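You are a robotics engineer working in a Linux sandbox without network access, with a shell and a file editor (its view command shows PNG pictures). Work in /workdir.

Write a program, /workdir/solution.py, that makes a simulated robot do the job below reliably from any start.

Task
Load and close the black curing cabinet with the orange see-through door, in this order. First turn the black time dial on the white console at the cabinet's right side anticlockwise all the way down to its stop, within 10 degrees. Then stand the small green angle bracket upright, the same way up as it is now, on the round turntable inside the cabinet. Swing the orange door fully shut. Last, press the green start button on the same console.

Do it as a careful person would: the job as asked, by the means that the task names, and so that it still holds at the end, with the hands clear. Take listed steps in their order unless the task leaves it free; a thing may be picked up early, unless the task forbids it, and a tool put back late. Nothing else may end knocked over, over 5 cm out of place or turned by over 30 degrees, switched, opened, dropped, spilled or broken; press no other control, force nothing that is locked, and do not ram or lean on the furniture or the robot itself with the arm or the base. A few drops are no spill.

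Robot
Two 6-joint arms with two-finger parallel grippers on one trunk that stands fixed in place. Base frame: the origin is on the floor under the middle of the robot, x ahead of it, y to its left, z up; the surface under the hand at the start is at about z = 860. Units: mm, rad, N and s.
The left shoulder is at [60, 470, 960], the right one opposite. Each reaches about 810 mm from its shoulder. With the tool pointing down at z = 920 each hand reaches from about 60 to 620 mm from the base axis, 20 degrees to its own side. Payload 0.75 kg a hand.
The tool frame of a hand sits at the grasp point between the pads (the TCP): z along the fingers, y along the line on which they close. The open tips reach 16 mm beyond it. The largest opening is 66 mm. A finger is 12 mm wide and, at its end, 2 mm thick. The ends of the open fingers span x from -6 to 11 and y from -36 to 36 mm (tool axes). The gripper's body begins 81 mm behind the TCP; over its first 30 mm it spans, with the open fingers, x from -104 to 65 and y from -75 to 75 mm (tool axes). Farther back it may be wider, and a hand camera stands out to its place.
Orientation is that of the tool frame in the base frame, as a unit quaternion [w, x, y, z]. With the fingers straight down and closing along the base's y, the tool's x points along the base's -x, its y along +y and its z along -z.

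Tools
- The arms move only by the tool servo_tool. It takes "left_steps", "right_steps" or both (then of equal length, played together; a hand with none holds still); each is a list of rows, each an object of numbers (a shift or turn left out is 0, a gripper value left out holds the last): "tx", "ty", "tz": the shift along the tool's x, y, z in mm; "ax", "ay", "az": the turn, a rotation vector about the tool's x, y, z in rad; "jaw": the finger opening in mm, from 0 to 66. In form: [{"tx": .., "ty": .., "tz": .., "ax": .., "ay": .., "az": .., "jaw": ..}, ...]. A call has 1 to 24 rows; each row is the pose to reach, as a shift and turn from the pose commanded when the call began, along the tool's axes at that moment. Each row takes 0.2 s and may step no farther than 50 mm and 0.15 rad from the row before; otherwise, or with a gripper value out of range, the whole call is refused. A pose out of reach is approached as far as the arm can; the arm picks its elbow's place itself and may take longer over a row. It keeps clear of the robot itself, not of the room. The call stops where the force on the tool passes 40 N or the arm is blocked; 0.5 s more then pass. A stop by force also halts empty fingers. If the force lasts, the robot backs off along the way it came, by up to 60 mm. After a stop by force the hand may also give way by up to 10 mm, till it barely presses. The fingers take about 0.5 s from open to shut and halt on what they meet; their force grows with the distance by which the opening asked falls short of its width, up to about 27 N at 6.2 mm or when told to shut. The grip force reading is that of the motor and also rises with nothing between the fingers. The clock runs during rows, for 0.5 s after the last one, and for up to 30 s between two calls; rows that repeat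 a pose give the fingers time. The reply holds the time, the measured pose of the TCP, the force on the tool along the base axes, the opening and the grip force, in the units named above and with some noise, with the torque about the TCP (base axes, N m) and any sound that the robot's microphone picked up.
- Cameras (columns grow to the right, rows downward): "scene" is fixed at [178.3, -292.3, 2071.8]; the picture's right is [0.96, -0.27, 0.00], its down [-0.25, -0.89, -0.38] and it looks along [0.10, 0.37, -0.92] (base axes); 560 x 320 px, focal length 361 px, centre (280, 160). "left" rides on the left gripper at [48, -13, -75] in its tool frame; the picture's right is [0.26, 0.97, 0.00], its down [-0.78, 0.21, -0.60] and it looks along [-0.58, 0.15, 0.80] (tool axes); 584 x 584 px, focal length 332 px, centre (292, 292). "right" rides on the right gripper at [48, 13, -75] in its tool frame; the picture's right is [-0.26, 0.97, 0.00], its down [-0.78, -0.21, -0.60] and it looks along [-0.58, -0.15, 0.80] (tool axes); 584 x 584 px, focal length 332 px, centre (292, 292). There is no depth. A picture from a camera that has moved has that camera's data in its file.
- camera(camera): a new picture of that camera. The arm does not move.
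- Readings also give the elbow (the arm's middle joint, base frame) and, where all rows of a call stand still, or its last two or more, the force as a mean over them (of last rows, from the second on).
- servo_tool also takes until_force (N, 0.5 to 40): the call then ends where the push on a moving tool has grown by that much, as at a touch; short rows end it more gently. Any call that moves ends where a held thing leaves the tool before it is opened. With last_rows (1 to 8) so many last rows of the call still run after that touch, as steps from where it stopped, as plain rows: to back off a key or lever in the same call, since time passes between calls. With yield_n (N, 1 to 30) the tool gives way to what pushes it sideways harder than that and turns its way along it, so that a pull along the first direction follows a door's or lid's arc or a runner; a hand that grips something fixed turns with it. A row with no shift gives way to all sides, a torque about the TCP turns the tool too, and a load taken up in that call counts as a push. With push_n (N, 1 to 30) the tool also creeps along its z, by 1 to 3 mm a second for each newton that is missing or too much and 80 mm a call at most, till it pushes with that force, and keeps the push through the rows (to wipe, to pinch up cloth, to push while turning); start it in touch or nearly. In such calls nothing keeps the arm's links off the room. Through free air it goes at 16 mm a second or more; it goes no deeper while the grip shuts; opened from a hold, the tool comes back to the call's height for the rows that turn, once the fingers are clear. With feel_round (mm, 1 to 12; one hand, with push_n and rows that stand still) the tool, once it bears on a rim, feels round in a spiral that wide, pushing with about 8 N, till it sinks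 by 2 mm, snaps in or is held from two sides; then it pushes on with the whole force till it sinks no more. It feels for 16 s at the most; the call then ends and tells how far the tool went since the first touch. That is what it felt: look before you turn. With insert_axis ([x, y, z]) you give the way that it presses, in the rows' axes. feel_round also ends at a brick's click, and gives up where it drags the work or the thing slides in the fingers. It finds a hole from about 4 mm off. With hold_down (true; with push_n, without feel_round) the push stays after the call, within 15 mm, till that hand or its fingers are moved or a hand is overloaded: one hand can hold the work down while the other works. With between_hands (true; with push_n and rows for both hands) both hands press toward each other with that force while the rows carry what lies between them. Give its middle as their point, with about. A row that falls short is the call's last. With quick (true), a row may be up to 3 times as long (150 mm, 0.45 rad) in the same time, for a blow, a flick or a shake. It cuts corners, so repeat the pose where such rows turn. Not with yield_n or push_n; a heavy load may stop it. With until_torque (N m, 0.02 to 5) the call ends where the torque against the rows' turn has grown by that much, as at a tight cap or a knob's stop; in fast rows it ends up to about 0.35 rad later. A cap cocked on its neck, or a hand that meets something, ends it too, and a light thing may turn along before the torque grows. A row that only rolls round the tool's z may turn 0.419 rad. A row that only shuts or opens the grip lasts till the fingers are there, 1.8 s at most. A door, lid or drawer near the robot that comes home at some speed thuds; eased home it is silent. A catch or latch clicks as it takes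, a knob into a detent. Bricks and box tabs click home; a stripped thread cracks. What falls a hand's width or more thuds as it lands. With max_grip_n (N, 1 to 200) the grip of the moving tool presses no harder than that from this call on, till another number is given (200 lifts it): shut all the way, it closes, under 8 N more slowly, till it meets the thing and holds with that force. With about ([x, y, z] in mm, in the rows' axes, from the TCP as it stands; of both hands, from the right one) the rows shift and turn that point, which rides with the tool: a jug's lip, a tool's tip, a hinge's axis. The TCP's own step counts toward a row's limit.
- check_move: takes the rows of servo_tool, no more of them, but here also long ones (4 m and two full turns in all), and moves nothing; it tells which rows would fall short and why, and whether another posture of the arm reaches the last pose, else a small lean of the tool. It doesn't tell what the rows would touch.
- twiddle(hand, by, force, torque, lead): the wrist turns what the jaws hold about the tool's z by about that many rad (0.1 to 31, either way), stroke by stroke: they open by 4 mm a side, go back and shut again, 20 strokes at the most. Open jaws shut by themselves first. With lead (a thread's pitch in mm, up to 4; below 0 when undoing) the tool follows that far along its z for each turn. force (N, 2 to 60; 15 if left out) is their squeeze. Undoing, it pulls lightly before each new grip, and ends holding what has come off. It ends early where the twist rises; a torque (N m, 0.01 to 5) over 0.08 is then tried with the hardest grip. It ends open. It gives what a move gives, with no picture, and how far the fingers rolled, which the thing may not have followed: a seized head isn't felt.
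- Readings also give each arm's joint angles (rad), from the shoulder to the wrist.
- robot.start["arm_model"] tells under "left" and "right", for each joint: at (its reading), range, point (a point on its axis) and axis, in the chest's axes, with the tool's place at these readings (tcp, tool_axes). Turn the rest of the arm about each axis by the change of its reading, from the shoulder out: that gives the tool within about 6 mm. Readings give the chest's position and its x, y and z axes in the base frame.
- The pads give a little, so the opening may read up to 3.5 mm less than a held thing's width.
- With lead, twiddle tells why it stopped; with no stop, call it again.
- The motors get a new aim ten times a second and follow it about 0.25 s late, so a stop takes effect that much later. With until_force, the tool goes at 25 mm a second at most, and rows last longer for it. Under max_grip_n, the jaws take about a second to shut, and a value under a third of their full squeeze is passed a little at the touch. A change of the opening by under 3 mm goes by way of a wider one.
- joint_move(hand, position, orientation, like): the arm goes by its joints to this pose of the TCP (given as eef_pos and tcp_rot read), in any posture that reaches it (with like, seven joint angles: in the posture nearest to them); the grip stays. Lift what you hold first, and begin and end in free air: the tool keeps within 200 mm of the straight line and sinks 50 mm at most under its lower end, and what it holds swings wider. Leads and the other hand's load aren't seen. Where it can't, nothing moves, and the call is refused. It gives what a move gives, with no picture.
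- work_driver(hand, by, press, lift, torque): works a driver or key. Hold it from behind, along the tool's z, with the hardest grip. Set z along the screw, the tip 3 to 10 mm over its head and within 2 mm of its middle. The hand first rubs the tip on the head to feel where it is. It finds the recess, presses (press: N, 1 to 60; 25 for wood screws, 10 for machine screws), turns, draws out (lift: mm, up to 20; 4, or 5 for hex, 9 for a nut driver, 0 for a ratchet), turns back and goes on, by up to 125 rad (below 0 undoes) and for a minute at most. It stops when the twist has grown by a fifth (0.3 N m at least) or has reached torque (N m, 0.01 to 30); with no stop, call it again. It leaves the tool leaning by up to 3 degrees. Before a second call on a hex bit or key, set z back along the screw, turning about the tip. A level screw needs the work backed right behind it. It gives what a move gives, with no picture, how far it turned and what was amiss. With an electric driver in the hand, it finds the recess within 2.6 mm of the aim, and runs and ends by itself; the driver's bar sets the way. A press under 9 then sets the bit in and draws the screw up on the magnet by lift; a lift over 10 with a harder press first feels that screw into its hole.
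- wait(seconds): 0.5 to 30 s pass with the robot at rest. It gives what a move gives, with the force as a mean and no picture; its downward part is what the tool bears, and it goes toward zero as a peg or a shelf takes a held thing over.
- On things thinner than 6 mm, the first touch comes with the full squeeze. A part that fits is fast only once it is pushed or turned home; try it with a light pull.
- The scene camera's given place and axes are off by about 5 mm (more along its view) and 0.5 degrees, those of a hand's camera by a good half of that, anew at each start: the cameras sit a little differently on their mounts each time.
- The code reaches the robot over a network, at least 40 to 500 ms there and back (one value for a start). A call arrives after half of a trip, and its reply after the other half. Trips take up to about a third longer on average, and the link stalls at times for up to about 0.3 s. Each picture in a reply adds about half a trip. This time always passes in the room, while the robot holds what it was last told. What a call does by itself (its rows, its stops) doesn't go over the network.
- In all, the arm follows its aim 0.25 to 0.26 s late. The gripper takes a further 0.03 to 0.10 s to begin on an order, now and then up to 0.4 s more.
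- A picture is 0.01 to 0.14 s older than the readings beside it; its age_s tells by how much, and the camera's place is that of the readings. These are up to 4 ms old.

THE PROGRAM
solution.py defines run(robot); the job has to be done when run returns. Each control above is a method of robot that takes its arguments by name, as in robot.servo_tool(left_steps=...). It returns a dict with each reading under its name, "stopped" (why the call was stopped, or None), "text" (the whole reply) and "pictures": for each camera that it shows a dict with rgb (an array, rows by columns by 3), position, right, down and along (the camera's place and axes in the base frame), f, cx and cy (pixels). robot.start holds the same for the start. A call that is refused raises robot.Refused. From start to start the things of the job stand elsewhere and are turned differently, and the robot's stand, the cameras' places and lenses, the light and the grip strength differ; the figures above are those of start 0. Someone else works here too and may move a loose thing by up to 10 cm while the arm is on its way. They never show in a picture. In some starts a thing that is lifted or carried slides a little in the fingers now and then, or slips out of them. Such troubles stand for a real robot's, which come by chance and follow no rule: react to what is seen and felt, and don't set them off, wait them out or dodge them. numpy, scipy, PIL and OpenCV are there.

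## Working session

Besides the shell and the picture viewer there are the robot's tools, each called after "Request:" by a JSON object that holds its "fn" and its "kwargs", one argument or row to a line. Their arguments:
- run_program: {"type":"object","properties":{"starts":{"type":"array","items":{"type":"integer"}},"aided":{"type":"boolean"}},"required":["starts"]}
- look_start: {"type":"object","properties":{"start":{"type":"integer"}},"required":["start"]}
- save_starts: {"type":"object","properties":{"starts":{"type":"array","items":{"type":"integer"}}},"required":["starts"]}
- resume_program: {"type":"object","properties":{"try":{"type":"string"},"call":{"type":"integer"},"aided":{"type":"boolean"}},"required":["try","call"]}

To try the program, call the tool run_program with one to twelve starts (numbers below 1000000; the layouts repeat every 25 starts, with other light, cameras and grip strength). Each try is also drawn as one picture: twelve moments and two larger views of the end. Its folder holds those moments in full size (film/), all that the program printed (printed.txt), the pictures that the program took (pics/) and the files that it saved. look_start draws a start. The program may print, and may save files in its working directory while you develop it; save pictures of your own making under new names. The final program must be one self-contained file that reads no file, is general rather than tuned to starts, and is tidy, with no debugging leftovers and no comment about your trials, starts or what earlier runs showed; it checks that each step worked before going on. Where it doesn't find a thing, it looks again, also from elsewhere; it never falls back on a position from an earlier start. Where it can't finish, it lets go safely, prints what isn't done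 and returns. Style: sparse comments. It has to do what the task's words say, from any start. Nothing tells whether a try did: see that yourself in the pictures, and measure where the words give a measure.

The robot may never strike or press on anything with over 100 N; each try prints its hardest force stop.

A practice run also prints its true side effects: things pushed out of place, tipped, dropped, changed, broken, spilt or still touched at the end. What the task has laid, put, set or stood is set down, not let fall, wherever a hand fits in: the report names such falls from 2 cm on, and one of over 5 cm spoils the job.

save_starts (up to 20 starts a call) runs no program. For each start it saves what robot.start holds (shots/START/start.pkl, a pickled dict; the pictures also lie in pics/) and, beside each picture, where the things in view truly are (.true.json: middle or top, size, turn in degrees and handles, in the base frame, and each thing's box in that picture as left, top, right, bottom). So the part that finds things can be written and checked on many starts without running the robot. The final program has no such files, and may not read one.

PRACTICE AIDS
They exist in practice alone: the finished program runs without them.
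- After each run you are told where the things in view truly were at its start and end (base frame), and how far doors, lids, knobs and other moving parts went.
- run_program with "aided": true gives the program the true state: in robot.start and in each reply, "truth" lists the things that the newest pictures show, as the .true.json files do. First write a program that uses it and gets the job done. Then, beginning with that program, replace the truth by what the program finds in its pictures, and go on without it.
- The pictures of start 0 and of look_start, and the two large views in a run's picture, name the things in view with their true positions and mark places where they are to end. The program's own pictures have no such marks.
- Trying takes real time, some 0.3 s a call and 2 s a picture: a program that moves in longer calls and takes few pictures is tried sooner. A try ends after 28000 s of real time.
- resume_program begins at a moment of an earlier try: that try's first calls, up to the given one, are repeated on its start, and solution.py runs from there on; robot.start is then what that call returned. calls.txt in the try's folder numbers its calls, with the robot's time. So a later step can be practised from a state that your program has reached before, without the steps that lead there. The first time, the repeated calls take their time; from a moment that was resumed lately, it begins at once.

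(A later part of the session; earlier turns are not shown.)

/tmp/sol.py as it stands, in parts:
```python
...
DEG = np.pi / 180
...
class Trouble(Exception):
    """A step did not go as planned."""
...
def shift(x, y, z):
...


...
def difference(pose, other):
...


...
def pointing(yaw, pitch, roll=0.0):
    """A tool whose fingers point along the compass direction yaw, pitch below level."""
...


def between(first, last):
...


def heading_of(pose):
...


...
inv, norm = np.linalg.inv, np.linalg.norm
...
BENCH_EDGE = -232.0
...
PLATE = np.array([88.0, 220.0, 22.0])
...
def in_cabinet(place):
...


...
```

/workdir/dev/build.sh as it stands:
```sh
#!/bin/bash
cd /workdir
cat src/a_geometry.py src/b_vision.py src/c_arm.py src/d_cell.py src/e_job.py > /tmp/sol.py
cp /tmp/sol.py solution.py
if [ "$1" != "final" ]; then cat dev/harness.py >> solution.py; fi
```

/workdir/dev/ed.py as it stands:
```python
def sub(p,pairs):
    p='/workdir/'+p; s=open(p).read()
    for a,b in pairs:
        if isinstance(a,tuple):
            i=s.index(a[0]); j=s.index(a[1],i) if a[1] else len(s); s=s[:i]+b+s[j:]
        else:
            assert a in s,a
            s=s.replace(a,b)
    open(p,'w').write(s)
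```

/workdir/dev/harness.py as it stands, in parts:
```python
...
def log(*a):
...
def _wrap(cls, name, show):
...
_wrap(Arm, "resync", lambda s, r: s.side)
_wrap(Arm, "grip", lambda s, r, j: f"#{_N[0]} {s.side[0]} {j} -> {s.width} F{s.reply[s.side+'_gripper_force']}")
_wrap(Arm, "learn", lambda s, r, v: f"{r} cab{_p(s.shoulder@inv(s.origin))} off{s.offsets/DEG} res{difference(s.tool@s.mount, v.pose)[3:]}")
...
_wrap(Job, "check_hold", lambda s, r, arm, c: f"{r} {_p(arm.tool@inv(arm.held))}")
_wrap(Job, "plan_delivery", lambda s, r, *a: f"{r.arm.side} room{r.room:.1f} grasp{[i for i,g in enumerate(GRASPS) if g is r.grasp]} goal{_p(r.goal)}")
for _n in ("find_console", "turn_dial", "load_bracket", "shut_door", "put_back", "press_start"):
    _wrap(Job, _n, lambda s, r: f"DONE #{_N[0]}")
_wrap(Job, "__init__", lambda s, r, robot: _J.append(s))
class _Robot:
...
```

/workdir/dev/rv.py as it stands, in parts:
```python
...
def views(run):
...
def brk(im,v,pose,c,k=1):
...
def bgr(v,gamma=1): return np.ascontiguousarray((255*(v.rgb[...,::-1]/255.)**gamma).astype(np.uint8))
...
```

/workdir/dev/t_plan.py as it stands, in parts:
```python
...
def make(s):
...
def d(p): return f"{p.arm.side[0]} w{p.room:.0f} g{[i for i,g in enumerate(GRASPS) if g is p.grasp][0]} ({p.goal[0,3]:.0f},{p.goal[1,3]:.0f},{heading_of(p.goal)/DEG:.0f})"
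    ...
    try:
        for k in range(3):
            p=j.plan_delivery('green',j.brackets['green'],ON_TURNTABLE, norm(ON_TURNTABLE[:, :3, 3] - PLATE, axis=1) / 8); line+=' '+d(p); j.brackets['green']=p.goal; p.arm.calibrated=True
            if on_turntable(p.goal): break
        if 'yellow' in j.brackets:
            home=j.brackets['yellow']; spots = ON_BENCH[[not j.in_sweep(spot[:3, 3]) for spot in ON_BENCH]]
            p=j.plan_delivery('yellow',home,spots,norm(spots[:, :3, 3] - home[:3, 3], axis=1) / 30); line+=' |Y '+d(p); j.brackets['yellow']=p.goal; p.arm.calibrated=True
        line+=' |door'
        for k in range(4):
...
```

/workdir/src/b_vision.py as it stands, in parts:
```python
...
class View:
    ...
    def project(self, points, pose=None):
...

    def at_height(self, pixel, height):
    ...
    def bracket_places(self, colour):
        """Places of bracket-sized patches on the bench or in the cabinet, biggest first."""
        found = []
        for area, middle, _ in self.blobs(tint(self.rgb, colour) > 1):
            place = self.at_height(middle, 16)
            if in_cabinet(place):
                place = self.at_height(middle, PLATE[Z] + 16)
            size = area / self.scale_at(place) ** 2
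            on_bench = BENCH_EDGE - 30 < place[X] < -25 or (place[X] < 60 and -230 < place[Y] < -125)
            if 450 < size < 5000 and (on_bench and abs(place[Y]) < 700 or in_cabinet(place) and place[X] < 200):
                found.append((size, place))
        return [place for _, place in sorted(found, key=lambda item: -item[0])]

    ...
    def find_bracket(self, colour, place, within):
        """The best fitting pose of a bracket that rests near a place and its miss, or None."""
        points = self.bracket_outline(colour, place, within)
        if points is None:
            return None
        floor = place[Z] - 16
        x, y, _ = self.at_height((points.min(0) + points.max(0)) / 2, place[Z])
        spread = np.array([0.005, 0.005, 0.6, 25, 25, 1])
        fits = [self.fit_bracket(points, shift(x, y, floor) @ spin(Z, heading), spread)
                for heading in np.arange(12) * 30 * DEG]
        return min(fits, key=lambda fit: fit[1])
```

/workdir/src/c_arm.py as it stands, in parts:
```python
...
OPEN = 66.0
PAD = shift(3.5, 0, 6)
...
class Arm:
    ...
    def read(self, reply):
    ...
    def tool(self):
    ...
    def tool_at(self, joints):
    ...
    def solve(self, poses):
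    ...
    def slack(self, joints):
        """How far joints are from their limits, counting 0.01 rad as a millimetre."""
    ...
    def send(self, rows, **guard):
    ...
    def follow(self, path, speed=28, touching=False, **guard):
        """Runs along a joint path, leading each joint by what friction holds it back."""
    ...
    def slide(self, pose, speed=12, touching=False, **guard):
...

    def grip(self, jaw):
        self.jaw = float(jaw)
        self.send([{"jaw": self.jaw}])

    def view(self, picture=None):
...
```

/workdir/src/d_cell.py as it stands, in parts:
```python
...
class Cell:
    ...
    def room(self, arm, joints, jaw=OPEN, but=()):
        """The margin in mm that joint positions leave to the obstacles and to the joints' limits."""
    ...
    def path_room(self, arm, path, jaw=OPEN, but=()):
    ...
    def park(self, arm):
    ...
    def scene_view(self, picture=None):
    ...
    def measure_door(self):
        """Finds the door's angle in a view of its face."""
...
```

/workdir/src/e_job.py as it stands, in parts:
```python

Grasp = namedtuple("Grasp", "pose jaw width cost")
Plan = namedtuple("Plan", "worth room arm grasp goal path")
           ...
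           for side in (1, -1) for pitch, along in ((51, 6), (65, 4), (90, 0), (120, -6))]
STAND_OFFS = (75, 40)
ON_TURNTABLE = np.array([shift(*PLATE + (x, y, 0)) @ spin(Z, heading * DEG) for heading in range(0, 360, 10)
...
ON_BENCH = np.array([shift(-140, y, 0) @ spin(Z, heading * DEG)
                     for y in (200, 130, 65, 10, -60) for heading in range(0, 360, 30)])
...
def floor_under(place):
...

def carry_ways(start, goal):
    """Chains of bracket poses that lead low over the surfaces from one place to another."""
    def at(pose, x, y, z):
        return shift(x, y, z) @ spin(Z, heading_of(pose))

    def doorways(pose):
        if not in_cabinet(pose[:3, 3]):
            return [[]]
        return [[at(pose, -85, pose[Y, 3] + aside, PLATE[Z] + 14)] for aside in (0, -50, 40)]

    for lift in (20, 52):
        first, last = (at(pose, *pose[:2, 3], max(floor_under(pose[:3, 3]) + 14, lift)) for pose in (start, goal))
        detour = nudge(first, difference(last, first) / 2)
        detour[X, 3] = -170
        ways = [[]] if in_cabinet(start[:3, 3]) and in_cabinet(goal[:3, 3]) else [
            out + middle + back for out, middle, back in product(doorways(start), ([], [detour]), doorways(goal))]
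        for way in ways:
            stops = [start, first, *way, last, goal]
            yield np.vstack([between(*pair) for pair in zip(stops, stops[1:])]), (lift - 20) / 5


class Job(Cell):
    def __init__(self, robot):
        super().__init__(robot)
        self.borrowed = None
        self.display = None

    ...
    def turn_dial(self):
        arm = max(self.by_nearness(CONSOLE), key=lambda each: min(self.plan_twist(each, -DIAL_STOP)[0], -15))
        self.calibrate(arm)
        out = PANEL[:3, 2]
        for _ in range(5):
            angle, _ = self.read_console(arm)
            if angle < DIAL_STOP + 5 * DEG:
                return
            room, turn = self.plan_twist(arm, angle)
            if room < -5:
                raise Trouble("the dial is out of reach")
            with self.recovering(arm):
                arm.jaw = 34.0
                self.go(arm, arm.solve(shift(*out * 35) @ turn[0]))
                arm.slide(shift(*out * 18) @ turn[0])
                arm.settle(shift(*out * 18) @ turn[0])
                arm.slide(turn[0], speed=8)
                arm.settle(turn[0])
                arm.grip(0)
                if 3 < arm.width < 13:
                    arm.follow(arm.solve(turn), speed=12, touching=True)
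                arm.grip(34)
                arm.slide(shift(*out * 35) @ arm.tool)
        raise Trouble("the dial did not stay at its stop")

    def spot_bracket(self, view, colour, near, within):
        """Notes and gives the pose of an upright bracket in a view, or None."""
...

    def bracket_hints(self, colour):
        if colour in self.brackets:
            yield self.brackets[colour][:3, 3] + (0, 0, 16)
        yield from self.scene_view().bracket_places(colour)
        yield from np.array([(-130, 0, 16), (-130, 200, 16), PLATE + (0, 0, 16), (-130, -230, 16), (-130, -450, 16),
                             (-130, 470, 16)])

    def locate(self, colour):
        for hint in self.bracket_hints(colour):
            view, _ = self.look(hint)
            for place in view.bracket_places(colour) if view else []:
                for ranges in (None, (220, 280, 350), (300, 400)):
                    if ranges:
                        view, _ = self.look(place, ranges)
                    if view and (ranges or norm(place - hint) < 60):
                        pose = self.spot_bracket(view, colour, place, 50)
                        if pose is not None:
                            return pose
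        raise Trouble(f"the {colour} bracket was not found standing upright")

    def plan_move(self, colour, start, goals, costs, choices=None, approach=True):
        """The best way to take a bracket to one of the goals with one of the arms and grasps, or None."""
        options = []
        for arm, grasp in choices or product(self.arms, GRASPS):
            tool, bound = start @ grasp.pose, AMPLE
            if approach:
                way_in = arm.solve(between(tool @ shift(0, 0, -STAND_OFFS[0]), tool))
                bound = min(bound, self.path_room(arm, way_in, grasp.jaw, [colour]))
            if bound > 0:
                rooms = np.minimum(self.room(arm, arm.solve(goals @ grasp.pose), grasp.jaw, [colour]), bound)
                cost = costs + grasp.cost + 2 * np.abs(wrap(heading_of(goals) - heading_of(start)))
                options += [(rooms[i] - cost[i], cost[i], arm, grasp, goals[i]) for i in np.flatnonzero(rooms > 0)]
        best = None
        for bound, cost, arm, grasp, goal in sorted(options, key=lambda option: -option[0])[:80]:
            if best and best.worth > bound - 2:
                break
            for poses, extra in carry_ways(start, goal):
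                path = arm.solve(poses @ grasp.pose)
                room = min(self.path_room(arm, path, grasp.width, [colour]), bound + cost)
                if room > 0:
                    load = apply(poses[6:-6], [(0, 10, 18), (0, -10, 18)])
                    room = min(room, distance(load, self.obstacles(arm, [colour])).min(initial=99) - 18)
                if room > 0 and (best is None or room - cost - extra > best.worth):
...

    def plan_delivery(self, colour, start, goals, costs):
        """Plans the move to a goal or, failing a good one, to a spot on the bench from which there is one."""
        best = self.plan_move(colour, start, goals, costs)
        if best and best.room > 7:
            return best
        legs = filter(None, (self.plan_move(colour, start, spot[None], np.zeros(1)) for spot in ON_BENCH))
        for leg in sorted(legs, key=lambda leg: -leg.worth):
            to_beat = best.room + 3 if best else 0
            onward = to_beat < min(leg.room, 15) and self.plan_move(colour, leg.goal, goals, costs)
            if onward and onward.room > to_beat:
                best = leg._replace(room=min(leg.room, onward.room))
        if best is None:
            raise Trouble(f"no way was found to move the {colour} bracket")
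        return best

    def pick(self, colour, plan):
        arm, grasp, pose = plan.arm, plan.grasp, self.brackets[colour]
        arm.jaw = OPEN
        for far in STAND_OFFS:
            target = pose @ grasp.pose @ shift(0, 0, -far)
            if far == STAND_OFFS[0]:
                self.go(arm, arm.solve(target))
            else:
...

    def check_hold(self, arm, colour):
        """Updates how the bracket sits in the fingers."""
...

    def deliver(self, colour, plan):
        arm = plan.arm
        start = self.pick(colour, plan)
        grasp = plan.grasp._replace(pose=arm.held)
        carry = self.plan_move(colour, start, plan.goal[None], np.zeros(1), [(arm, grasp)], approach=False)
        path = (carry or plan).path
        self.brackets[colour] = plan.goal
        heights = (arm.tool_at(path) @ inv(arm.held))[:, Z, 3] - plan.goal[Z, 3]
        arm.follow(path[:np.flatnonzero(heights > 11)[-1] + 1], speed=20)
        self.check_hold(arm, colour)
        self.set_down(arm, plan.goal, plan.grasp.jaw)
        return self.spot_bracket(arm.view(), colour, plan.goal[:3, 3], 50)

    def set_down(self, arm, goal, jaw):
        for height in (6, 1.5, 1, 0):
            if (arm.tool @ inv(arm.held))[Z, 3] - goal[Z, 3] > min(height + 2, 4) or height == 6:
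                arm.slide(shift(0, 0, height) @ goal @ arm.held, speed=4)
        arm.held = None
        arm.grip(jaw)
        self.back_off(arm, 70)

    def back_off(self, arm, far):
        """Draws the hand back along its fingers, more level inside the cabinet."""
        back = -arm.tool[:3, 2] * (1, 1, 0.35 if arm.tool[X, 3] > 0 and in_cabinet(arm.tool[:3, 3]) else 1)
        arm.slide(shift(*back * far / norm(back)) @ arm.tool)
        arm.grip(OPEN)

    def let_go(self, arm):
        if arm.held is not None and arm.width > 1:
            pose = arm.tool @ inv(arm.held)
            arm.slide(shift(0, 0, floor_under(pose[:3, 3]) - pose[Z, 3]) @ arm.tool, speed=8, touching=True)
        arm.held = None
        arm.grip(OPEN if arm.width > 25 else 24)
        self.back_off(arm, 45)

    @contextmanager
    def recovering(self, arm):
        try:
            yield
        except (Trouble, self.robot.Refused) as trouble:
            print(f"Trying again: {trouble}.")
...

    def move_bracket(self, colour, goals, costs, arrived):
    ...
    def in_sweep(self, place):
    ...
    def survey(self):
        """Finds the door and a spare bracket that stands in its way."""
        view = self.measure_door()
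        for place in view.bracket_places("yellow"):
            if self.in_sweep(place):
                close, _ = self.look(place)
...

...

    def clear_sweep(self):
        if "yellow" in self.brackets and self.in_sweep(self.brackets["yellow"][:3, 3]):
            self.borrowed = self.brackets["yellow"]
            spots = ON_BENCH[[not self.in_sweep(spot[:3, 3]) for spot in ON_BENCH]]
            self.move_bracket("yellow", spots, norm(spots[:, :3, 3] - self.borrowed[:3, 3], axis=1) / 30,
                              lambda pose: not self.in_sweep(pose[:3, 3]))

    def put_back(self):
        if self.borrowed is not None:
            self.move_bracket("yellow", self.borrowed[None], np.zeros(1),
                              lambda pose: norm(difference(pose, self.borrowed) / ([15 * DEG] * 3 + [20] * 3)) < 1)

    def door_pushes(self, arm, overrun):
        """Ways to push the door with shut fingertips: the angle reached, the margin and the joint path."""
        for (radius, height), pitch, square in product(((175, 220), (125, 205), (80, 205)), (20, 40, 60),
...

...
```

View /tmp/a.png

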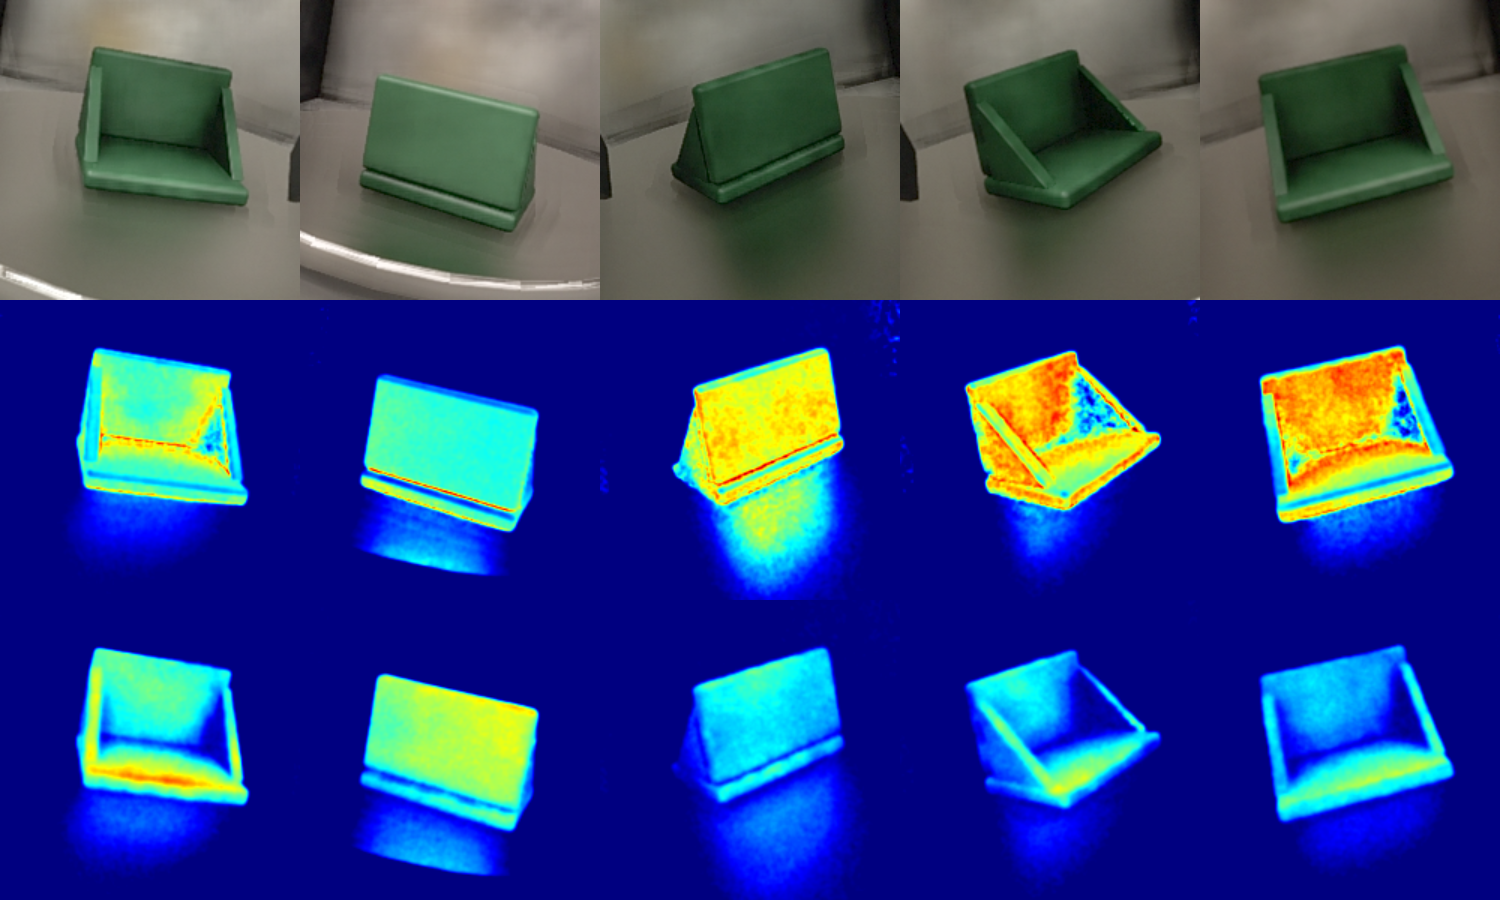

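```bash
cd /workdir; cat > /tmp/e1.py <<'E'
import sys; sys.path.insert(0,'dev')
from ed import sub
sub('src/b_vision.py',[
("""        floor = place[Z] - 16
        x, y, _ = self.at_height((points.min(0) + points.max(0)) / 2, place[Z])
""","""        floor = place[Z] - 16
        if in_cabinet(place):
            # The bright metal mirrors the bracket's foot, so only its upper part counts.
            up = self.project(place + (0, 0, 1)) - self.project(place)
            heights = points @ up / (up @ up)
            points = points[heights > heights.max() - 36]
        x, y, _ = self.at_height((points.min(0) + points.max(0)) / 2, place[Z] + 6 * in_cabinet(place))
"""),
("if 450 < size < 5000 and (on_bench","if 150 < size < 6000 and (on_bench"),
])
sub('src/e_job.py',[
(('Grasp = namedtuple','STAND_OFFS'),'''Grasp = namedtuple("Grasp", "pose jaw widths lifts")
Plan = namedtuple("Plan", "worth room arm grasp goal path")

# A bracket is lifted by its two ends. Where there is no room for that, it is first dragged by its foot.
GRASPS = [Grasp(shift(6, 0, 16.5) @ pointing(yaw * DEG, pitch * DEG) @ inv(PAD), OPEN, (45.5, 53), True)
          for yaw in (0, 180) for pitch in (43, 50, 65, 88)]
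DRAGS = [Grasp(shift(0, -side * back, 13) @ pointing(side * 90 * DEG, pitch * DEG) @ inv(PAD), 56.0, (24, 39), False)
         for side in (1, -1) for pitch, back in ((50, 8), (65, 8), (90, 0), (115, -8))]
'''),
('''def carry_ways(start, goal):
    """Chains of bracket poses that lead low over the surfaces from one place to another."""
''','''def carry_ways(start, goal, lifts):
    """Chains of bracket poses that lead low over the surfaces from one place to another, with their costs."""
'''),
('''    for lift in (20, 52):
''','''    if not lifts:
        yield between(start, goal), 0
        return
    for lift in (20, 52):
'''),
("        self.borrowed = None\n","        self.taken_from = {}\n"),
(('    def bracket_hints','    def locate'),'''    def bracket_hints(self, colour):
        if colour in self.brackets:
            yield self.brackets[colour][:3, 3] + (0, 0, 16)
        else:
            yield from self.scene_view(self.robot.start["pictures"]["scene"]).bracket_places(colour)
        for arm in self.arms:
            self.park(arm)
        yield from self.scene_view().bracket_places(colour)
        yield from np.array([(-130, y, 16) for y in (0, 130, -130, 260, -260, -390, -520)] + [PLATE + (0, 0, 16)])

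'''),
("costs + grasp.cost + 2","costs + 2"),
("carry_ways(start, goal):\n                path","carry_ways(start, goal, grasp.lifts):\n                path"),
("self.path_room(arm, path, grasp.width, [colour])","self.path_room(arm, path, grasp.widths[1], [colour])"),
(('    def plan_delivery','    def pick'),'''    def plan_delivery(self, colour, start, goals, costs):
        """Plans the move to a goal or, failing a good one, a first leg along the bench that leads to one."""
        best = self.plan_move(colour, start, goals, costs)
        nearby = np.array([shift(x, y, 0) @ start for x, y in ((0, -90), (0, 90), (-50, -70), (-50, 70), (-70, 0))
                           if start[X, 3] + x > BENCH_EDGE + 45 and not in_cabinet(start[:3, 3])])
        for spots, grasps in ((ON_BENCH, GRASPS), (nearby, DRAGS)):
            if best and best.room > (7 if grasps is GRASPS else 3):
                break
            legs = (self.plan_move(colour, start, spot[None], np.zeros(1), product(self.arms, grasps)) for spot in spots)
            for leg in sorted(filter(None, legs), key=lambda leg: -leg.worth):
                to_beat = best.room + 3 if best else 0
                onward = to_beat < min(leg.room, 15) and self.plan_move(colour, leg.goal, goals, costs)
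                if onward and onward.room > to_beat:
                    best = leg._replace(room=min(leg.room, onward.room))
                elif best is None and not leg.grasp.lifts:
                    best = leg._replace(room=0)
        if best is None:
            raise Trouble(f"no way was found to move the {colour} bracket")
        return best

'''),
('''        target = pose @ grasp.pose
        arm.jaw = grasp.jaw
''','''        self.taken_from.setdefault(colour, pose)
        target = pose @ grasp.pose
        arm.jaw = grasp.jaw
'''),
('''        arm.grip(0)
        if not -4.2 < arm.width - grasp.width < 3:
''','''        arm.grip(0, max_grip_n=200 if grasp.lifts else 10)
        if not grasp.widths[0] < arm.width < grasp.widths[1]:
'''),
(('    def deliver','    @contextmanager'),'''    def deliver(self, colour, plan):
        arm = plan.arm
        start = self.pick(colour, plan)
        grasp = plan.grasp._replace(pose=arm.held)
        carry = self.plan_move(colour, start, plan.goal[None], np.zeros(1), [(arm, grasp)], approach=False)
        path = (carry or plan).path
        self.brackets[colour] = plan.goal
        if grasp.lifts:
            heights = (arm.tool_at(path) @ inv(arm.held))[:, Z, 3] - plan.goal[Z, 3]
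            arm.follow(path[:np.flatnonzero(heights > 11)[-1] + 1], speed=20)
            self.check_hold(arm, colour)
            self.set_down(arm, plan.goal)
        else:
            arm.follow(path, speed=8, touching=True)
        self.release(arm, grasp.jaw)
        self.back_off(arm, 70)
        return self.spot_bracket(arm.view(), colour, plan.goal[:3, 3], 50)

    def set_down(self, arm, goal):
        for height in (6, 1.5, 1, 0):
            if (arm.tool @ inv(arm.held))[Z, 3] - goal[Z, 3] > min(height + 2, 4) or height == 6:
                arm.slide(shift(0, 0, height) @ goal @ arm.held, speed=4)

    def release(self, arm, jaw):
        arm.held, arm.jaw = None, jaw
        arm.send([{"jaw": float(opening)} for opening in np.linspace(min(arm.width + 4, jaw), jaw, 4)])

    def back_off(self, arm, far):
        """Draws the hand back along its fingers, more level inside the cabinet."""
        back = -arm.tool[:3, 2] * (1, 1, 0.35 if arm.tool[X, 3] > 0 and in_cabinet(arm.tool[:3, 3]) else 1)
        arm.slide(shift(0, 0, 7) @ arm.tool, speed=5)
        arm.slide(shift(*back * far / norm(back)) @ arm.tool)
        arm.grip(OPEN)

    def let_go(self, arm):
        if arm.jaw == 0 and arm.width > 2:
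            if arm.held is not None:
                pose = arm.tool @ inv(arm.held)
                with suppress(Trouble):
                    arm.slide(shift(0, 0, floor_under(pose[:3, 3]) - pose[Z, 3]) @ arm.tool, speed=8, touching=True)
            self.release(arm, min(arm.width + 22, OPEN))
        arm.held = None
        with suppress(Trouble):
            self.back_off(arm, 45)

'''),
('''        view = self.measure_door()
        for place in view.bracket_places("yellow"):
''','''        self.brackets.pop("yellow", None)
        view = self.measure_door()
        for place in view.bracket_places("yellow"):
'''),
(('    def clear_sweep','    def door_pushes'),'''    def clear_sweep(self):
        self.survey()
        if "yellow" in self.brackets and self.in_sweep(self.brackets["yellow"][:3, 3]):
            spots = ON_BENCH[[not self.in_sweep(spot[:3, 3]) for spot in ON_BENCH]]
            self.move_bracket("yellow", spots, norm(spots[:, :3, 3] - self.brackets["yellow"][:3, 3], axis=1) / 30,
                              lambda pose: not self.in_sweep(pose[:3, 3]))

    def put_back(self):
        if "yellow" in self.taken_from:
            home = self.taken_from["yellow"]
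            self.move_bracket("yellow", home[None], np.zeros(1),
                              lambda pose: norm(difference(pose, home) / ([15 * DEG] * 3 + [20] * 3)) < 1)

'''),
])
sub('src/c_arm.py',[
('''    def grip(self, jaw):
        self.jaw = float(jaw)
        self.send([{"jaw": self.jaw}])
''','''    def grip(self, jaw, **guard):
        self.jaw = float(jaw)
        self.send([{"jaw": self.jaw}], **guard)
'''),
])
sub('dev/harness.py',[
('lambda s, r, j: f"#{_N[0]} {s.side[0]} {j}','lambda s, r, j, **k: f"#{_N[0]} {s.side[0]} {j}'),
('enumerate(GRASPS) if g is r.grasp','enumerate(GRASPS+DRAGS) if g is r.grasp'),
('_wrap(Job, "__init__"','''_rel = Job.release
def _release(s, arm, jaw):
    _rel(s, arm, jaw)
    if in_cabinet(arm.tool[:3, 3]): arm.view()
Job.release = _release
_wrap(Job, "__init__"'''),
])
sub('dev/t_plan.py',[("enumerate(GRASPS) if","enumerate(GRASPS+DRAGS) if"),
("""            p=j.plan_delivery('yellow',home,spots,norm(spots[:, :3, 3] - home[:3, 3], axis=1) / 30); line+=' |Y '+d(p); j.brackets['yellow']=p.goal; p.arm.calibrated=True
""","""            for k in range(3):
                p=j.plan_delivery('yellow',j.brackets['yellow'],spots,norm(spots[:, :3, 3] - home[:3, 3], axis=1) / 30); line+=' |Y '+d(p); j.brackets['yellow']=p.goal; p.arm.calibrated=True
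                if not j.in_sweep(p.goal[:3,3]): break
""")])
E
python /tmp/e1.py; dev/build.sh; python dev/t_plan.py 0 4 21 24
cat > /tmp/t2.py <<'E'
import sys; sys.path.insert(0,'dev')
from rv import *
ims=[]
for run,n in (('009_start0',86),('009_start21',90),('009_start4',53),('008_start33',None),('007_start8',None)):
    V=views(run)
    if n is None:
        L=open(glob.glob(f'runs/{run}*')[0]+'/log.txt').read().split('\n')
        i=max(i for i,l in enumerate(L) if l.startswith('check_hold'))
        n=[int(l.split()[2][1:]) for l in L[i:] if l.startswith('view')][0]
    v=V[n]; c=v.project(PLATE+(-10,0,10)).astype(int); sl=np.s_[max(c[1]-100,0):c[1]+100,c[0]-100:c[0]+100]
    p,m=v.find_bracket('green',PLATE+(-10,0,16),50); print(p[:3,3],heading_of(p)/DEG,m)
    im=bgr(v,.6); brk(im,v,p,(0,0,255)); ims.append(cv2.resize(im[sl][::-1,::-1],(300,300)))
cv2.imwrite('/tmp/a.png',np.hstack(ims))
E
python /tmp/t2.py
```

```text
0 [542.  40.] dial l 10 | r w17 g2 (-140,-60,-30) l w17 g0 (76,220,0) |Y l w20 g8 (-147,223,-5) |Y l w20 g0 (-140,65,0) |door l-1(29) |Y l w9 g2 (-147,313,-5) 2.2s
4 [ 542. -310.] dial r 10 | r w17 g4 (88,220,180) |Y r w20 g8 (-147,204,-5) |Y r w20 g0 (-140,65,0) |door l26(15) r-1(32) |Y r w20 g0 (-147,294,-5) 0.8s
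21 [642. -60.] dial r 6 | r w7 g5 (-140,130,-150) l w7 g4 (58,206,180) no way was found to move the yellow bracket 1.9s
24 [ 542. -260.] dial r 10 | r w17 g7 (-140,65,180) r w17 g4 (58,234,-170) |Y r w20 g0 (-140,65,0) |door l20(15) r-1(32) |Y r w20 g0 (-147,248,-5) 1.1s
[ 81.2 217.   23.3] 21.152168474381078 0.4471674341543619
[ 57.5 213.8  22.8] 172.51495470063892 0.2855195187717398
[ 90.  216.1  21.7] -155.93628666558772 0.41250592432549504
[ 81.7 211.7  21.9] 41.405232282833694 0.24621042781318983
[ 76.2 218.7  22.5] -0.8385725478494497 0.20028001678771157
```

View /tmp/a.png

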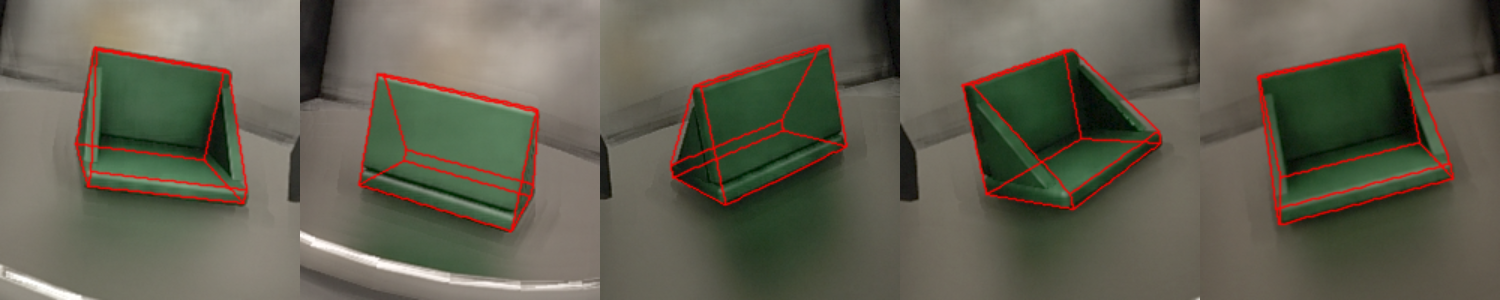

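```bash
cd /workdir; cat > /tmp/t3.py <<'E'
import sys; sys.path.insert(0,'dev')
from t_plan import *
for s in (21,0,4):
  j,D=make(s); P=j.brackets['yellow']; j.brackets['green']=shift(*PLATE)
  for arm in j.arms:
    for side in (1,-1):
      out=[]
      for pitch in (35,42,50,58,65,115,122,130,140):
        g=shift(0,-side*8*np.sign(90-pitch),13)@pointing(side*90*DEG,pitch*DEG)@inv(PAD)
        t=P@g; way=arm.solve(between(t@shift(0,0,-75),t)); dr=arm.solve(between(P,shift(0,-70,0)@P)@g)
        out.append(f"{pitch}:{arm.slack(way).min():.0f}/{j.room(arm,way,56,['yellow']).min():.0f}/{j.room(arm,dr,56,['yellow']).min():.0f}")
      print(s,arm.side,side,' '.join(out))
E
python /tmp/t3.py
```

```text
21 right 1 35:-32/-32/-32 42:-32/-32/-32 50:-32/-32/-32 58:-32/-32/-32 65:-32/-32/-32 115:-32/-32/-32 122:-32/-32/-32 130:-32/-32/-32 140:-32/-32/-32
21 right -1 35:-34/-34/-32 42:-32/-32/-32 50:-32/-32/-32 58:-32/-32/-32 65:-32/-32/-32 115:-32/-32/-32 122:-32/-32/-32 130:-32/-32/-32 140:-32/-32/-32
21 left 1 35:-32/-32/-32 42:-32/-32/-32 50:-7/-7/-32 58:17/12/2 65:32/-5/-5 115:68/-27/-38 122:67/-24/-38 130:65/-24/-36 140:60/-21/-36
21 left -1 35:59/-30/-36 42:62/-30/-36 50:65/-30/-36 58:67/-25/-38 65:68/-33/-38 115:29/27/16 122:14/14/-5 130:-14/-14/-32 140:-32/-32/-32
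0 right 1 35:-32/-32/-32 42:-32/-32/-32 50:-32/-32/-32 58:-32/-32/-32 65:-32/-32/-32 115:-32/-32/-32 122:-32/-32/-32 130:-32/-32/-32 140:-32/-32/-32
0 right -1 35:-39/-39/-35 42:-32/-32/-32 50:-32/-32/-32 58:-32/-32/-32 65:-32/-32/-32 115:-32/-32/-32 122:-32/-32/-32 130:-32/-32/-32 140:-32/-32/-32
0 left 1 35:39/11/11 42:47/24/24 50:56/22/22 58:63/3/3 65:70/-14/-14 115:62/-24/-38 122:62/-24/-36 130:61/-20/-36 140:62/-20/-36
0 left -1 35:53/-23/-36 42:61/-30/-36 50:61/-30/-36 58:62/-27/-37 65:63/-25/-38 115:73/19/19 122:65/32/32 130:56/20/20 140:45/-5/-5
4 right 1 35:38/11/11 42:35/24/24 50:39/38/38 58:49/21/21 65:60/5/5 115:-32/-32/-32 122:-32/-37/-37 130:-32/-38/-38 140:-32/-35/-38
4 right -1 35:-35/-35/-38 42:-32/-37/-38 50:-32/-38/-38 58:-32/-36/-36 65:-32/-32/-32 115:60/38/38 122:48/39/39 130:38/20/20 140:35/-5/-5
4 left 1 35:-32/-32/-32 42:-32/-32/-32 50:-32/-32/-32 58:-32/-32/-32 65:-32/-32/-32 115:49/-36/-38 122:53/-24/-38 130:55/-24/-36 140:51/-24/-36
4 left -1 35:53/-30/-36 42:52/-30/-36 50:54/-30/-36 58:52/-30/-38 65:48/-36/-38 115:-32/-32/-32 122:-32/-32/-32 130:-32/-32/-32 140:-32/-32/-32
```

```bash
cd /workdir; cat > /tmp/e1.py <<'E'
import sys; sys.path.insert(0,'dev')
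from ed import sub
sub('src/e_job.py',[
("((50, 8), (65, 8), (90, 0), (115, -8))]","((56, 8), (47, 8), (90, 0), (115, -8), (124, -8))]\nDRAG_STEPS = ((0, -65), (0, 65), (0, -100), (0, 100), (-40, -55), (-40, 55), (-65, 0))"),
("for x, y in ((0, -90), (0, 90), (-50, -70), (-50, 70), (-70, 0))\n","for x, y in DRAG_STEPS\n"),
])
E
python /tmp/e1.py; dev/build.sh; python dev/t_plan.py 0 4 21 24
```

```text
0 [542.  40.] dial l 10 | r w17 g2 (-140,-60,-30) l w17 g0 (76,220,0) |Y l w20 g9 (-147,248,-5) |Y l w20 g2 (-140,65,0) |door l-1(29) |Y l w9 g2 (-147,313,-5) 2.0s
4 [ 542. -310.] dial r 10 | r w17 g4 (88,220,180) |Y r w20 g8 (-147,229,-5) |Y r w20 g0 (-140,65,0) |door l26(15) r-1(32) |Y r w20 g0 (-147,294,-5) 0.8s
21 [642. -60.] dial r 6 | r w7 g5 (-140,130,-150) l w7 g4 (58,206,180) |Y l w20 g16 (-147,239,-5) |Y l w20 g0 (-140,65,0) |door l-1(26) |Y l w19 g1 (-147,304,-5) 2.0s
24 [ 542. -260.] dial r 10 | r w17 g7 (-140,65,180) r w17 g4 (58,234,-170) |Y r w20 g0 (-140,65,0) |door l20(15) r-1(32) |Y r w20 g0 (-147,248,-5) 1.1s
```

Request:
{"fn": "run_program", "kwargs": {
  "starts": [0,21,4,6]
}}

```text
start 0: the program ran to its end; ended at 165 s after 88 calls; force stops 0; side effects: none; picture: runs/010_start0/film.png
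truly, at the start (base frame, mm): curing cabinet time dial middle [534.0, 40.0, 925.0], turned to 100.0 degrees (shut 0.0, open 100.0); resin bracket middle [455.0, -194.0, 878.0], turned -143.0 degrees; curing cabinet turntable plate top [630.0, 260.0, 882.0], turned -90.0 degrees; curing cabinet door middle [386.0, 396.0, 991.0], turned to 100.0 degrees (shut 0.0, open 105.0); silicone mould middle [400.0, -640.0, 879.0], turned -85.0 degrees; silicone mould middle [400.0, -530.0, 879.0], turned -90.0 degrees; motor mount middle [395.0, -870.0, 870.0], turned -94.0 degrees; vacuum chamber vent dial middle [555.0, -433.0, 931.0], turned to 90.0 degrees (shut 0.0, open 90.0); resin bracket middle [395.0, 353.0, 878.0], turned -95.0 degrees; insert press ram middle [570.0, -935.0, 1027.0], slid to 0.0 (shut 0.0, open 46.0); curing cabinet power switch middle [536.0, 107.0, 931.0], turned to 44.0 degrees (shut 0.0, open 44.0); motor mount middle [395.0, -960.0, 870.0], turned -88.0 degrees; vacuum chamber lid middle [621.0, -320.0, 977.0], turned to -0.0 degrees (shut 0.0, open 92.0)
truly, at the end (base frame, mm): curing cabinet time dial middle [534.0, 40.0, 925.0], turned to -0.0 degrees (shut 0.0, open 100.0); resin bracket middle [616.0, 258.0, 900.0], turned -89.0 degrees; curing cabinet turntable plate top [630.0, 260.0, 882.0], turned -89.0 degrees; curing cabinet door middle [386.0, 396.0, 991.0], turned to 100.0 degrees (shut 0.0, open 105.0); curing cabinet turntable middle [630.0, 260.0, 878.0], turned to 1.2 degrees (shut 0.0, open 360.0); resin bracket middle [395.0, 353.0, 878.0], turned -95.0 degrees; print bench motor mount drawer middle [500.0, 180.0, 693.0], slid to 0.0 (shut 0.0, open 328.0); filament dryer heat dial middle [541.0, 600.0, 921.0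], turned to -0.0 degrees (shut 0.0, open 100.0); curing cabinet cord middle [811.0, 32.0, 872.0]; silicone mould middle [400.0, -530.0, 879.0], turned -90.0 degrees; print bench tape drawer middle [500.0, 180.0, 558.0], slid to 0.0 (shut 0.0, open 328.0); vacuum chamber pump switch middle [513.0, -525.0, 925.0], turned to -0.0 degrees (shut 0.0, open 44.0); silicone mould middle [400.0, -640.0, 879.0], turned -85.0 degrees; filament dryer cord middle [811.0, 592.0, 872.0]; vacuum chamber vent dial middle [555.0, -433.0, 931.0], turned to 90.0 degrees (shut 0.0, open 90.0); curing cabinet plug middle [931.0, 20.0, 960.0], turned -90.0 degrees
truly, parts that move: curing cabinet time dial turns from 0 (shut) to 100 (open) degrees: 100 at the start, -0 to 100 on the way, -0 at the end; curing cabinet door turns from 0 (shut) to 105 (open) degrees: 100 at the start, 100 to 100 on the way, 100 at the end; vacuum chamber vent dial turns from 0 (shut) to 90 (open) degrees: 90 at the start, 90 to 90 on the way, 90 at the end; insert press ram slides from 0 (shut) to 46 (open) mm: 0 at the start, 0 to 0 on the way, 0 at the end; curing cabinet power switch turns from 0 (shut) to 44 (open) degrees: 44 at the start, 44 to 44 on the way, 44 at the end; vacuum chamber lid turns from 0 (shut) to 92 (open) degrees: -0 at the start, -0 to -0 on the way, -0 at the end; curing cabinet turntable turns from 0 (shut) to 360 (open) degrees: 0 at the start, 0 to 1.2 on the way, 1.2 at the end; curing cabinet start button slides from 0 (shut) to 3 (open) mm: -0 at the start, -0 to -0 on the way, -0 at the end
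Giving up: the left arm has no free way. Not done: shut the door; put back what stood in the door's way; press start.

start 21: the program ran to its end; ended at 288 s after 151 calls; force stops 7, the hardest at 73 N; side effects: bracket was pushed out of place; picture: runs/010_start21/film.png
truly, at the start (base frame, mm): curing cabinet time dial middle [634.0, -60.0, 925.0], turned to 100.0 degrees (shut 0.0, open 100.0); resin bracket middle [547.0, -330.0, 878.0], turned 142.0 degrees; curing cabinet turntable plate top [730.0, 160.0, 882.0], turned -90.0 degrees; curing cabinet door middle [486.0, 296.0, 991.0], turned to 100.0 degrees (shut 0.0, open 105.0); curing cabinet start button middle [638.0, -127.0, 921.0], slid to -0.0 (shut 0.0, open 3.0); resin bracket middle [495.0, 244.0, 878.0], turned -95.0 degrees; curing cabinet power switch middle [636.0, 7.0, 931.0], turned to 44.0 degrees (shut 0.0, open 44.0)
truly, at the end (base frame, mm): curing cabinet time dial middle [634.0, -60.0, 925.0], turned to 1.8 degrees (shut 0.0, open 100.0); curing cabinet door middle [586.0, 158.0, 991.0], turned to 10.7 degrees (shut 0.0, open 105.0); curing cabinet start button middle [638.0, -127.0, 921.0], slid to -0.0 (shut 0.0, open 3.0); resin bracket middle [495.0, 424.0, 878.0], turned -88.0 degrees; silicone mould middle [500.0, -630.0, 879.0], turned -90.0 degrees
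truly, parts that move: curing cabinet time dial turns from 0 (shut) to 100 (open) degrees: 100 at the start, -0 to 100 on the way, 1.8 at the end; curing cabinet door turns from 0 (shut) to 105 (open) degrees: 100 at the start, 9.9 to 100 on the way, 10.7 at the end; curing cabinet start button slides from 0 (shut) to 3 (open) mm: -0 at the start, -0 to -0 on the way, -0 at the end; curing cabinet power switch turns from 0 (shut) to 44 (open) degrees: 44 at the start, 44 to 44 on the way, 44 at the end; vacuum chamber lid turns from 0 (shut) to 92 (open) degrees: -0 at the start, -0 to -0 on the way, -0 at the end; vacuum chamber vent dial turns from 0 (shut) to 90 (open) degrees: 90 at the start, 90 to 90 on the way, 90 at the end; vacuum chamber pump switch turns from 0 (shut) to 44 (open) degrees: -0 at the start, -0 to -0 on the way, -0 at the end; curing cabinet turntable turns from 0 (shut) to 360 (open) degrees: 0 at the start, -0.3 to 0 on the way, -0.3 at the end
Trying again: the left arm stopped: stopped in row 14 (left hand): the force on the tool passed its limit at 47 N (the readings are from after the stop); the commanded pose is now the measured one.
Trying again: the left arm stopped: stopped in row 6 (left hand): the force on the tool passed its limit at 60 N (the readings are from after the stop); the commanded pose is now the measured one.
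Trying again: the left arm stopped: stopped in row 5 (left hand): the force on the tool passed its limit at 59 N (the readings are from after the stop); the commanded pose is now the measured one.
Trying again: the left arm stopped: stopped in row 5 (left hand): the force on the tool passed its limit at 63 N (the readings are from after the stop); the commanded pose is now the measured one.
Trying again: the left arm stopped: stopped in row 5 (left hand): the force on the tool passed its limit at 54 N (the readings are from after the stop); the commanded pose is now the measured one.
Trying again: the left arm stopped: stopped in row 5 (left hand): the force on the tool passed its limit at 61 N (the readings are from after the stop); the commanded pose is now the measured one.
Trying again: the left arm stopped: stopped in row 5 (left hand): the force on the tool passed its limit at 73 N (the readings are from after the stop); the commanded pose is now the measured one.
Giving up: the door did not stay shut. Not done: shut the door; put back what stood in the door's way; press start.

start 4: the program ran to its end; ended at 223 s after 132 calls; force stops 0; side effects: none; picture: runs/010_start4/film.png
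truly, at the start (base frame, mm): curing cabinet time dial middle [534.0, -310.0, 925.0], turned to 100.0 degrees (shut 0.0, open 100.0); resin bracket middle [366.0, -395.0, 878.0], turned 58.0 degrees; curing cabinet door middle [386.0, 46.0, 991.0], turned to 100.0 degrees (shut 0.0, open 105.0); curing cabinet start button middle [538.0, -377.0, 921.0], slid to -0.0 (shut 0.0, open 3.0); filament spool middle [405.0, 570.0, 885.0], turned -90.0 degrees; filament dryer lid middle [627.0, 465.0, 951.0], turned to -0.0 degrees (shut 0.0, open 92.0); filament printer stop button middle [507.0, 717.0, 927.0], slid to -0.0 (shut 0.0, open 3.0); curing cabinet power switch middle [536.0, -243.0, 931.0], turned to 44.0 degrees (shut 0.0, open 44.0); filament dryer start button middle [544.0, 183.0, 917.0], slid to -0.0 (shut 0.0, open 3.0); filament printer start button middle [507.0, 780.0, 927.0], slid to -0.0 (shut 0.0, open 3.0); resin bracket middle [395.0, 164.0, 878.0], turned -88.0 degrees; resin bracket middle [395.0, -16.0, 878.0], turned -95.0 degrees
truly, at the end (base frame, mm): curing cabinet time dial middle [534.0, -310.0, 925.0], turned to -0.0 degrees (shut 0.0, open 100.0); curing cabinet door middle [509.0, -94.0, 991.0], turned to -0.0 degrees (shut 0.0, open 105.0); curing cabinet start button middle [538.0, -377.0, 921.0], slid to -0.0 (shut 0.0, open 3.0); filament spool middle [405.0, 570.0, 885.0], turned -90.0 degrees
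truly, parts that move: curing cabinet time dial turns from 0 (shut) to 100 (open) degrees: 100 at the start, -0 to 100 on the way, -0 at the end; curing cabinet door turns from 0 (shut) to 105 (open) degrees: 100 at the start, -0 to 100 on the way, -0 at the end; curing cabinet start button slides from 0 (shut) to 3 (open) mm: -0 at the start, -0 to 3 on the way, -0 at the end; filament dryer lid turns from 0 (shut) to 92 (open) degrees: -0 at the start, -0 to -0 on the way, -0 at the end; filament printer stop button slides from 0 (shut) to 3 (open) mm: -0 at the start, -0 to -0 on the way, -0 at the end; curing cabinet power switch turns from 0 (shut) to 44 (open) degrees: 44 at the start, 44 to 44 on the way, 44 at the end; filament dryer start button slides from 0 (shut) to 3 (open) mm: -0 at the start, -0 to -0 on the way, -0 at the end; filament printer start button slides from 0 (shut) to 3 (open) mm: -0 at the start, -0 to -0 on the way, -0 at the end

start 6: the program ran to its end; ended at 90 s after 51 calls; force stops 0; side effects: none; picture: runs/010_start6/film.png
truly, at the start (base frame, mm): curing cabinet time dial middle [584.0, -360.0, 925.0], turned to 100.0 degrees (shut 0.0, open 100.0); resin bracket middle [507.0, -515.0, 878.0], turned -120.0 degrees; curing cabinet door middle [436.0, -4.0, 991.0], turned to 100.0 degrees (shut 0.0, open 105.0); curing cabinet start button middle [588.0, -427.0, 921.0], slid to -0.0 (shut 0.0, open 3.0); filament spool middle [455.0, 520.0, 885.0], turned -90.0 degrees; filament printer stop button middle [557.0, 667.0, 927.0], slid to -0.0 (shut 0.0, open 3.0); resin bracket middle [445.0, 209.0, 878.0], turned -88.0 degrees; filament dryer lid middle [677.0, 415.0, 951.0], turned to -0.0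 degrees (shut 0.0, open 92.0)
truly, at the end (base frame, mm): curing cabinet time dial middle [584.0, -360.0, 925.0], turned to -0.0 degrees (shut 0.0, open 100.0); resin bracket middle [668.0, -141.0, 900.0], turned -92.0 degrees; curing cabinet turntable plate top [680.0, -140.0, 882.0], turned -93.0 degrees; curing cabinet door middle [436.0, -4.0, 991.0], turned to 100.0 degrees (shut 0.0, open 105.0); curing cabinet turntable middle [680.0, -140.0, 878.0], turned to -2.7 degrees (shut 0.0, open 360.0); resin bracket middle [445.0, 29.0, 878.0], turned -95.0 degrees; print bench motor mount drawer middle [550.0, -220.0, 693.0], slid to 0.0 (shut 0.0, open 328.0); filament dryer heat dial middle [591.0, 200.0, 921.0], turned to -0.0 degrees (shut 0.0, open 100.0); print bench tape drawer middle [550.0, -220.0, 558.0], slid to 0.0 (shut 0.0, open 328.0); resin bracket middle [445.0, 209.0, 878.0], turned -88.0 degrees; filament spool middle [455.0, 520.0, 885.0], turned -90.0 degrees; filament dryer cord middle [861.0, 192.0, 872.0]; curing cabinet plug middle [981.0, -380.0, 960.0], turned -90.0 degrees
truly, parts that move: curing cabinet time dial turns from 0 (shut) to 100 (open) degrees: 100 at the start, -0 to 100 on the way, -0 at the end; curing cabinet door turns from 0 (shut) to 105 (open) degrees: 100 at the start, 100 to 100 on the way, 100 at the end; curing cabinet start button slides from 0 (shut) to 3 (open) mm: -0 at the start, -0 to -0 on the way, -0 at the end; filament printer stop button slides from 0 (shut) to 3 (open) mm: -0 at the start, -0 to -0 on the way, -0 at the end; filament dryer lid turns from 0 (shut) to 92 (open) degrees: -0 at the start, -0 to -0 on the way, -0 at the end; curing cabinet turntable turns from 0 (shut) to 360 (open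) degrees: 0 at the start, -2.7 to 0 on the way, -2.7 at the end; curing cabinet power switch turns from 0 (shut) to 44 (open) degrees: 44 at the start, 44 to 44 on the way, 44 at the end; vacuum chamber lid turns from 0 (shut) to 92 (open) degrees: -0 at the start, -0 to -0 on the way, -0 at the end
Giving up: the right arm has no free way. Not done: shut the door; put back what stood in the door's way; press start.
```

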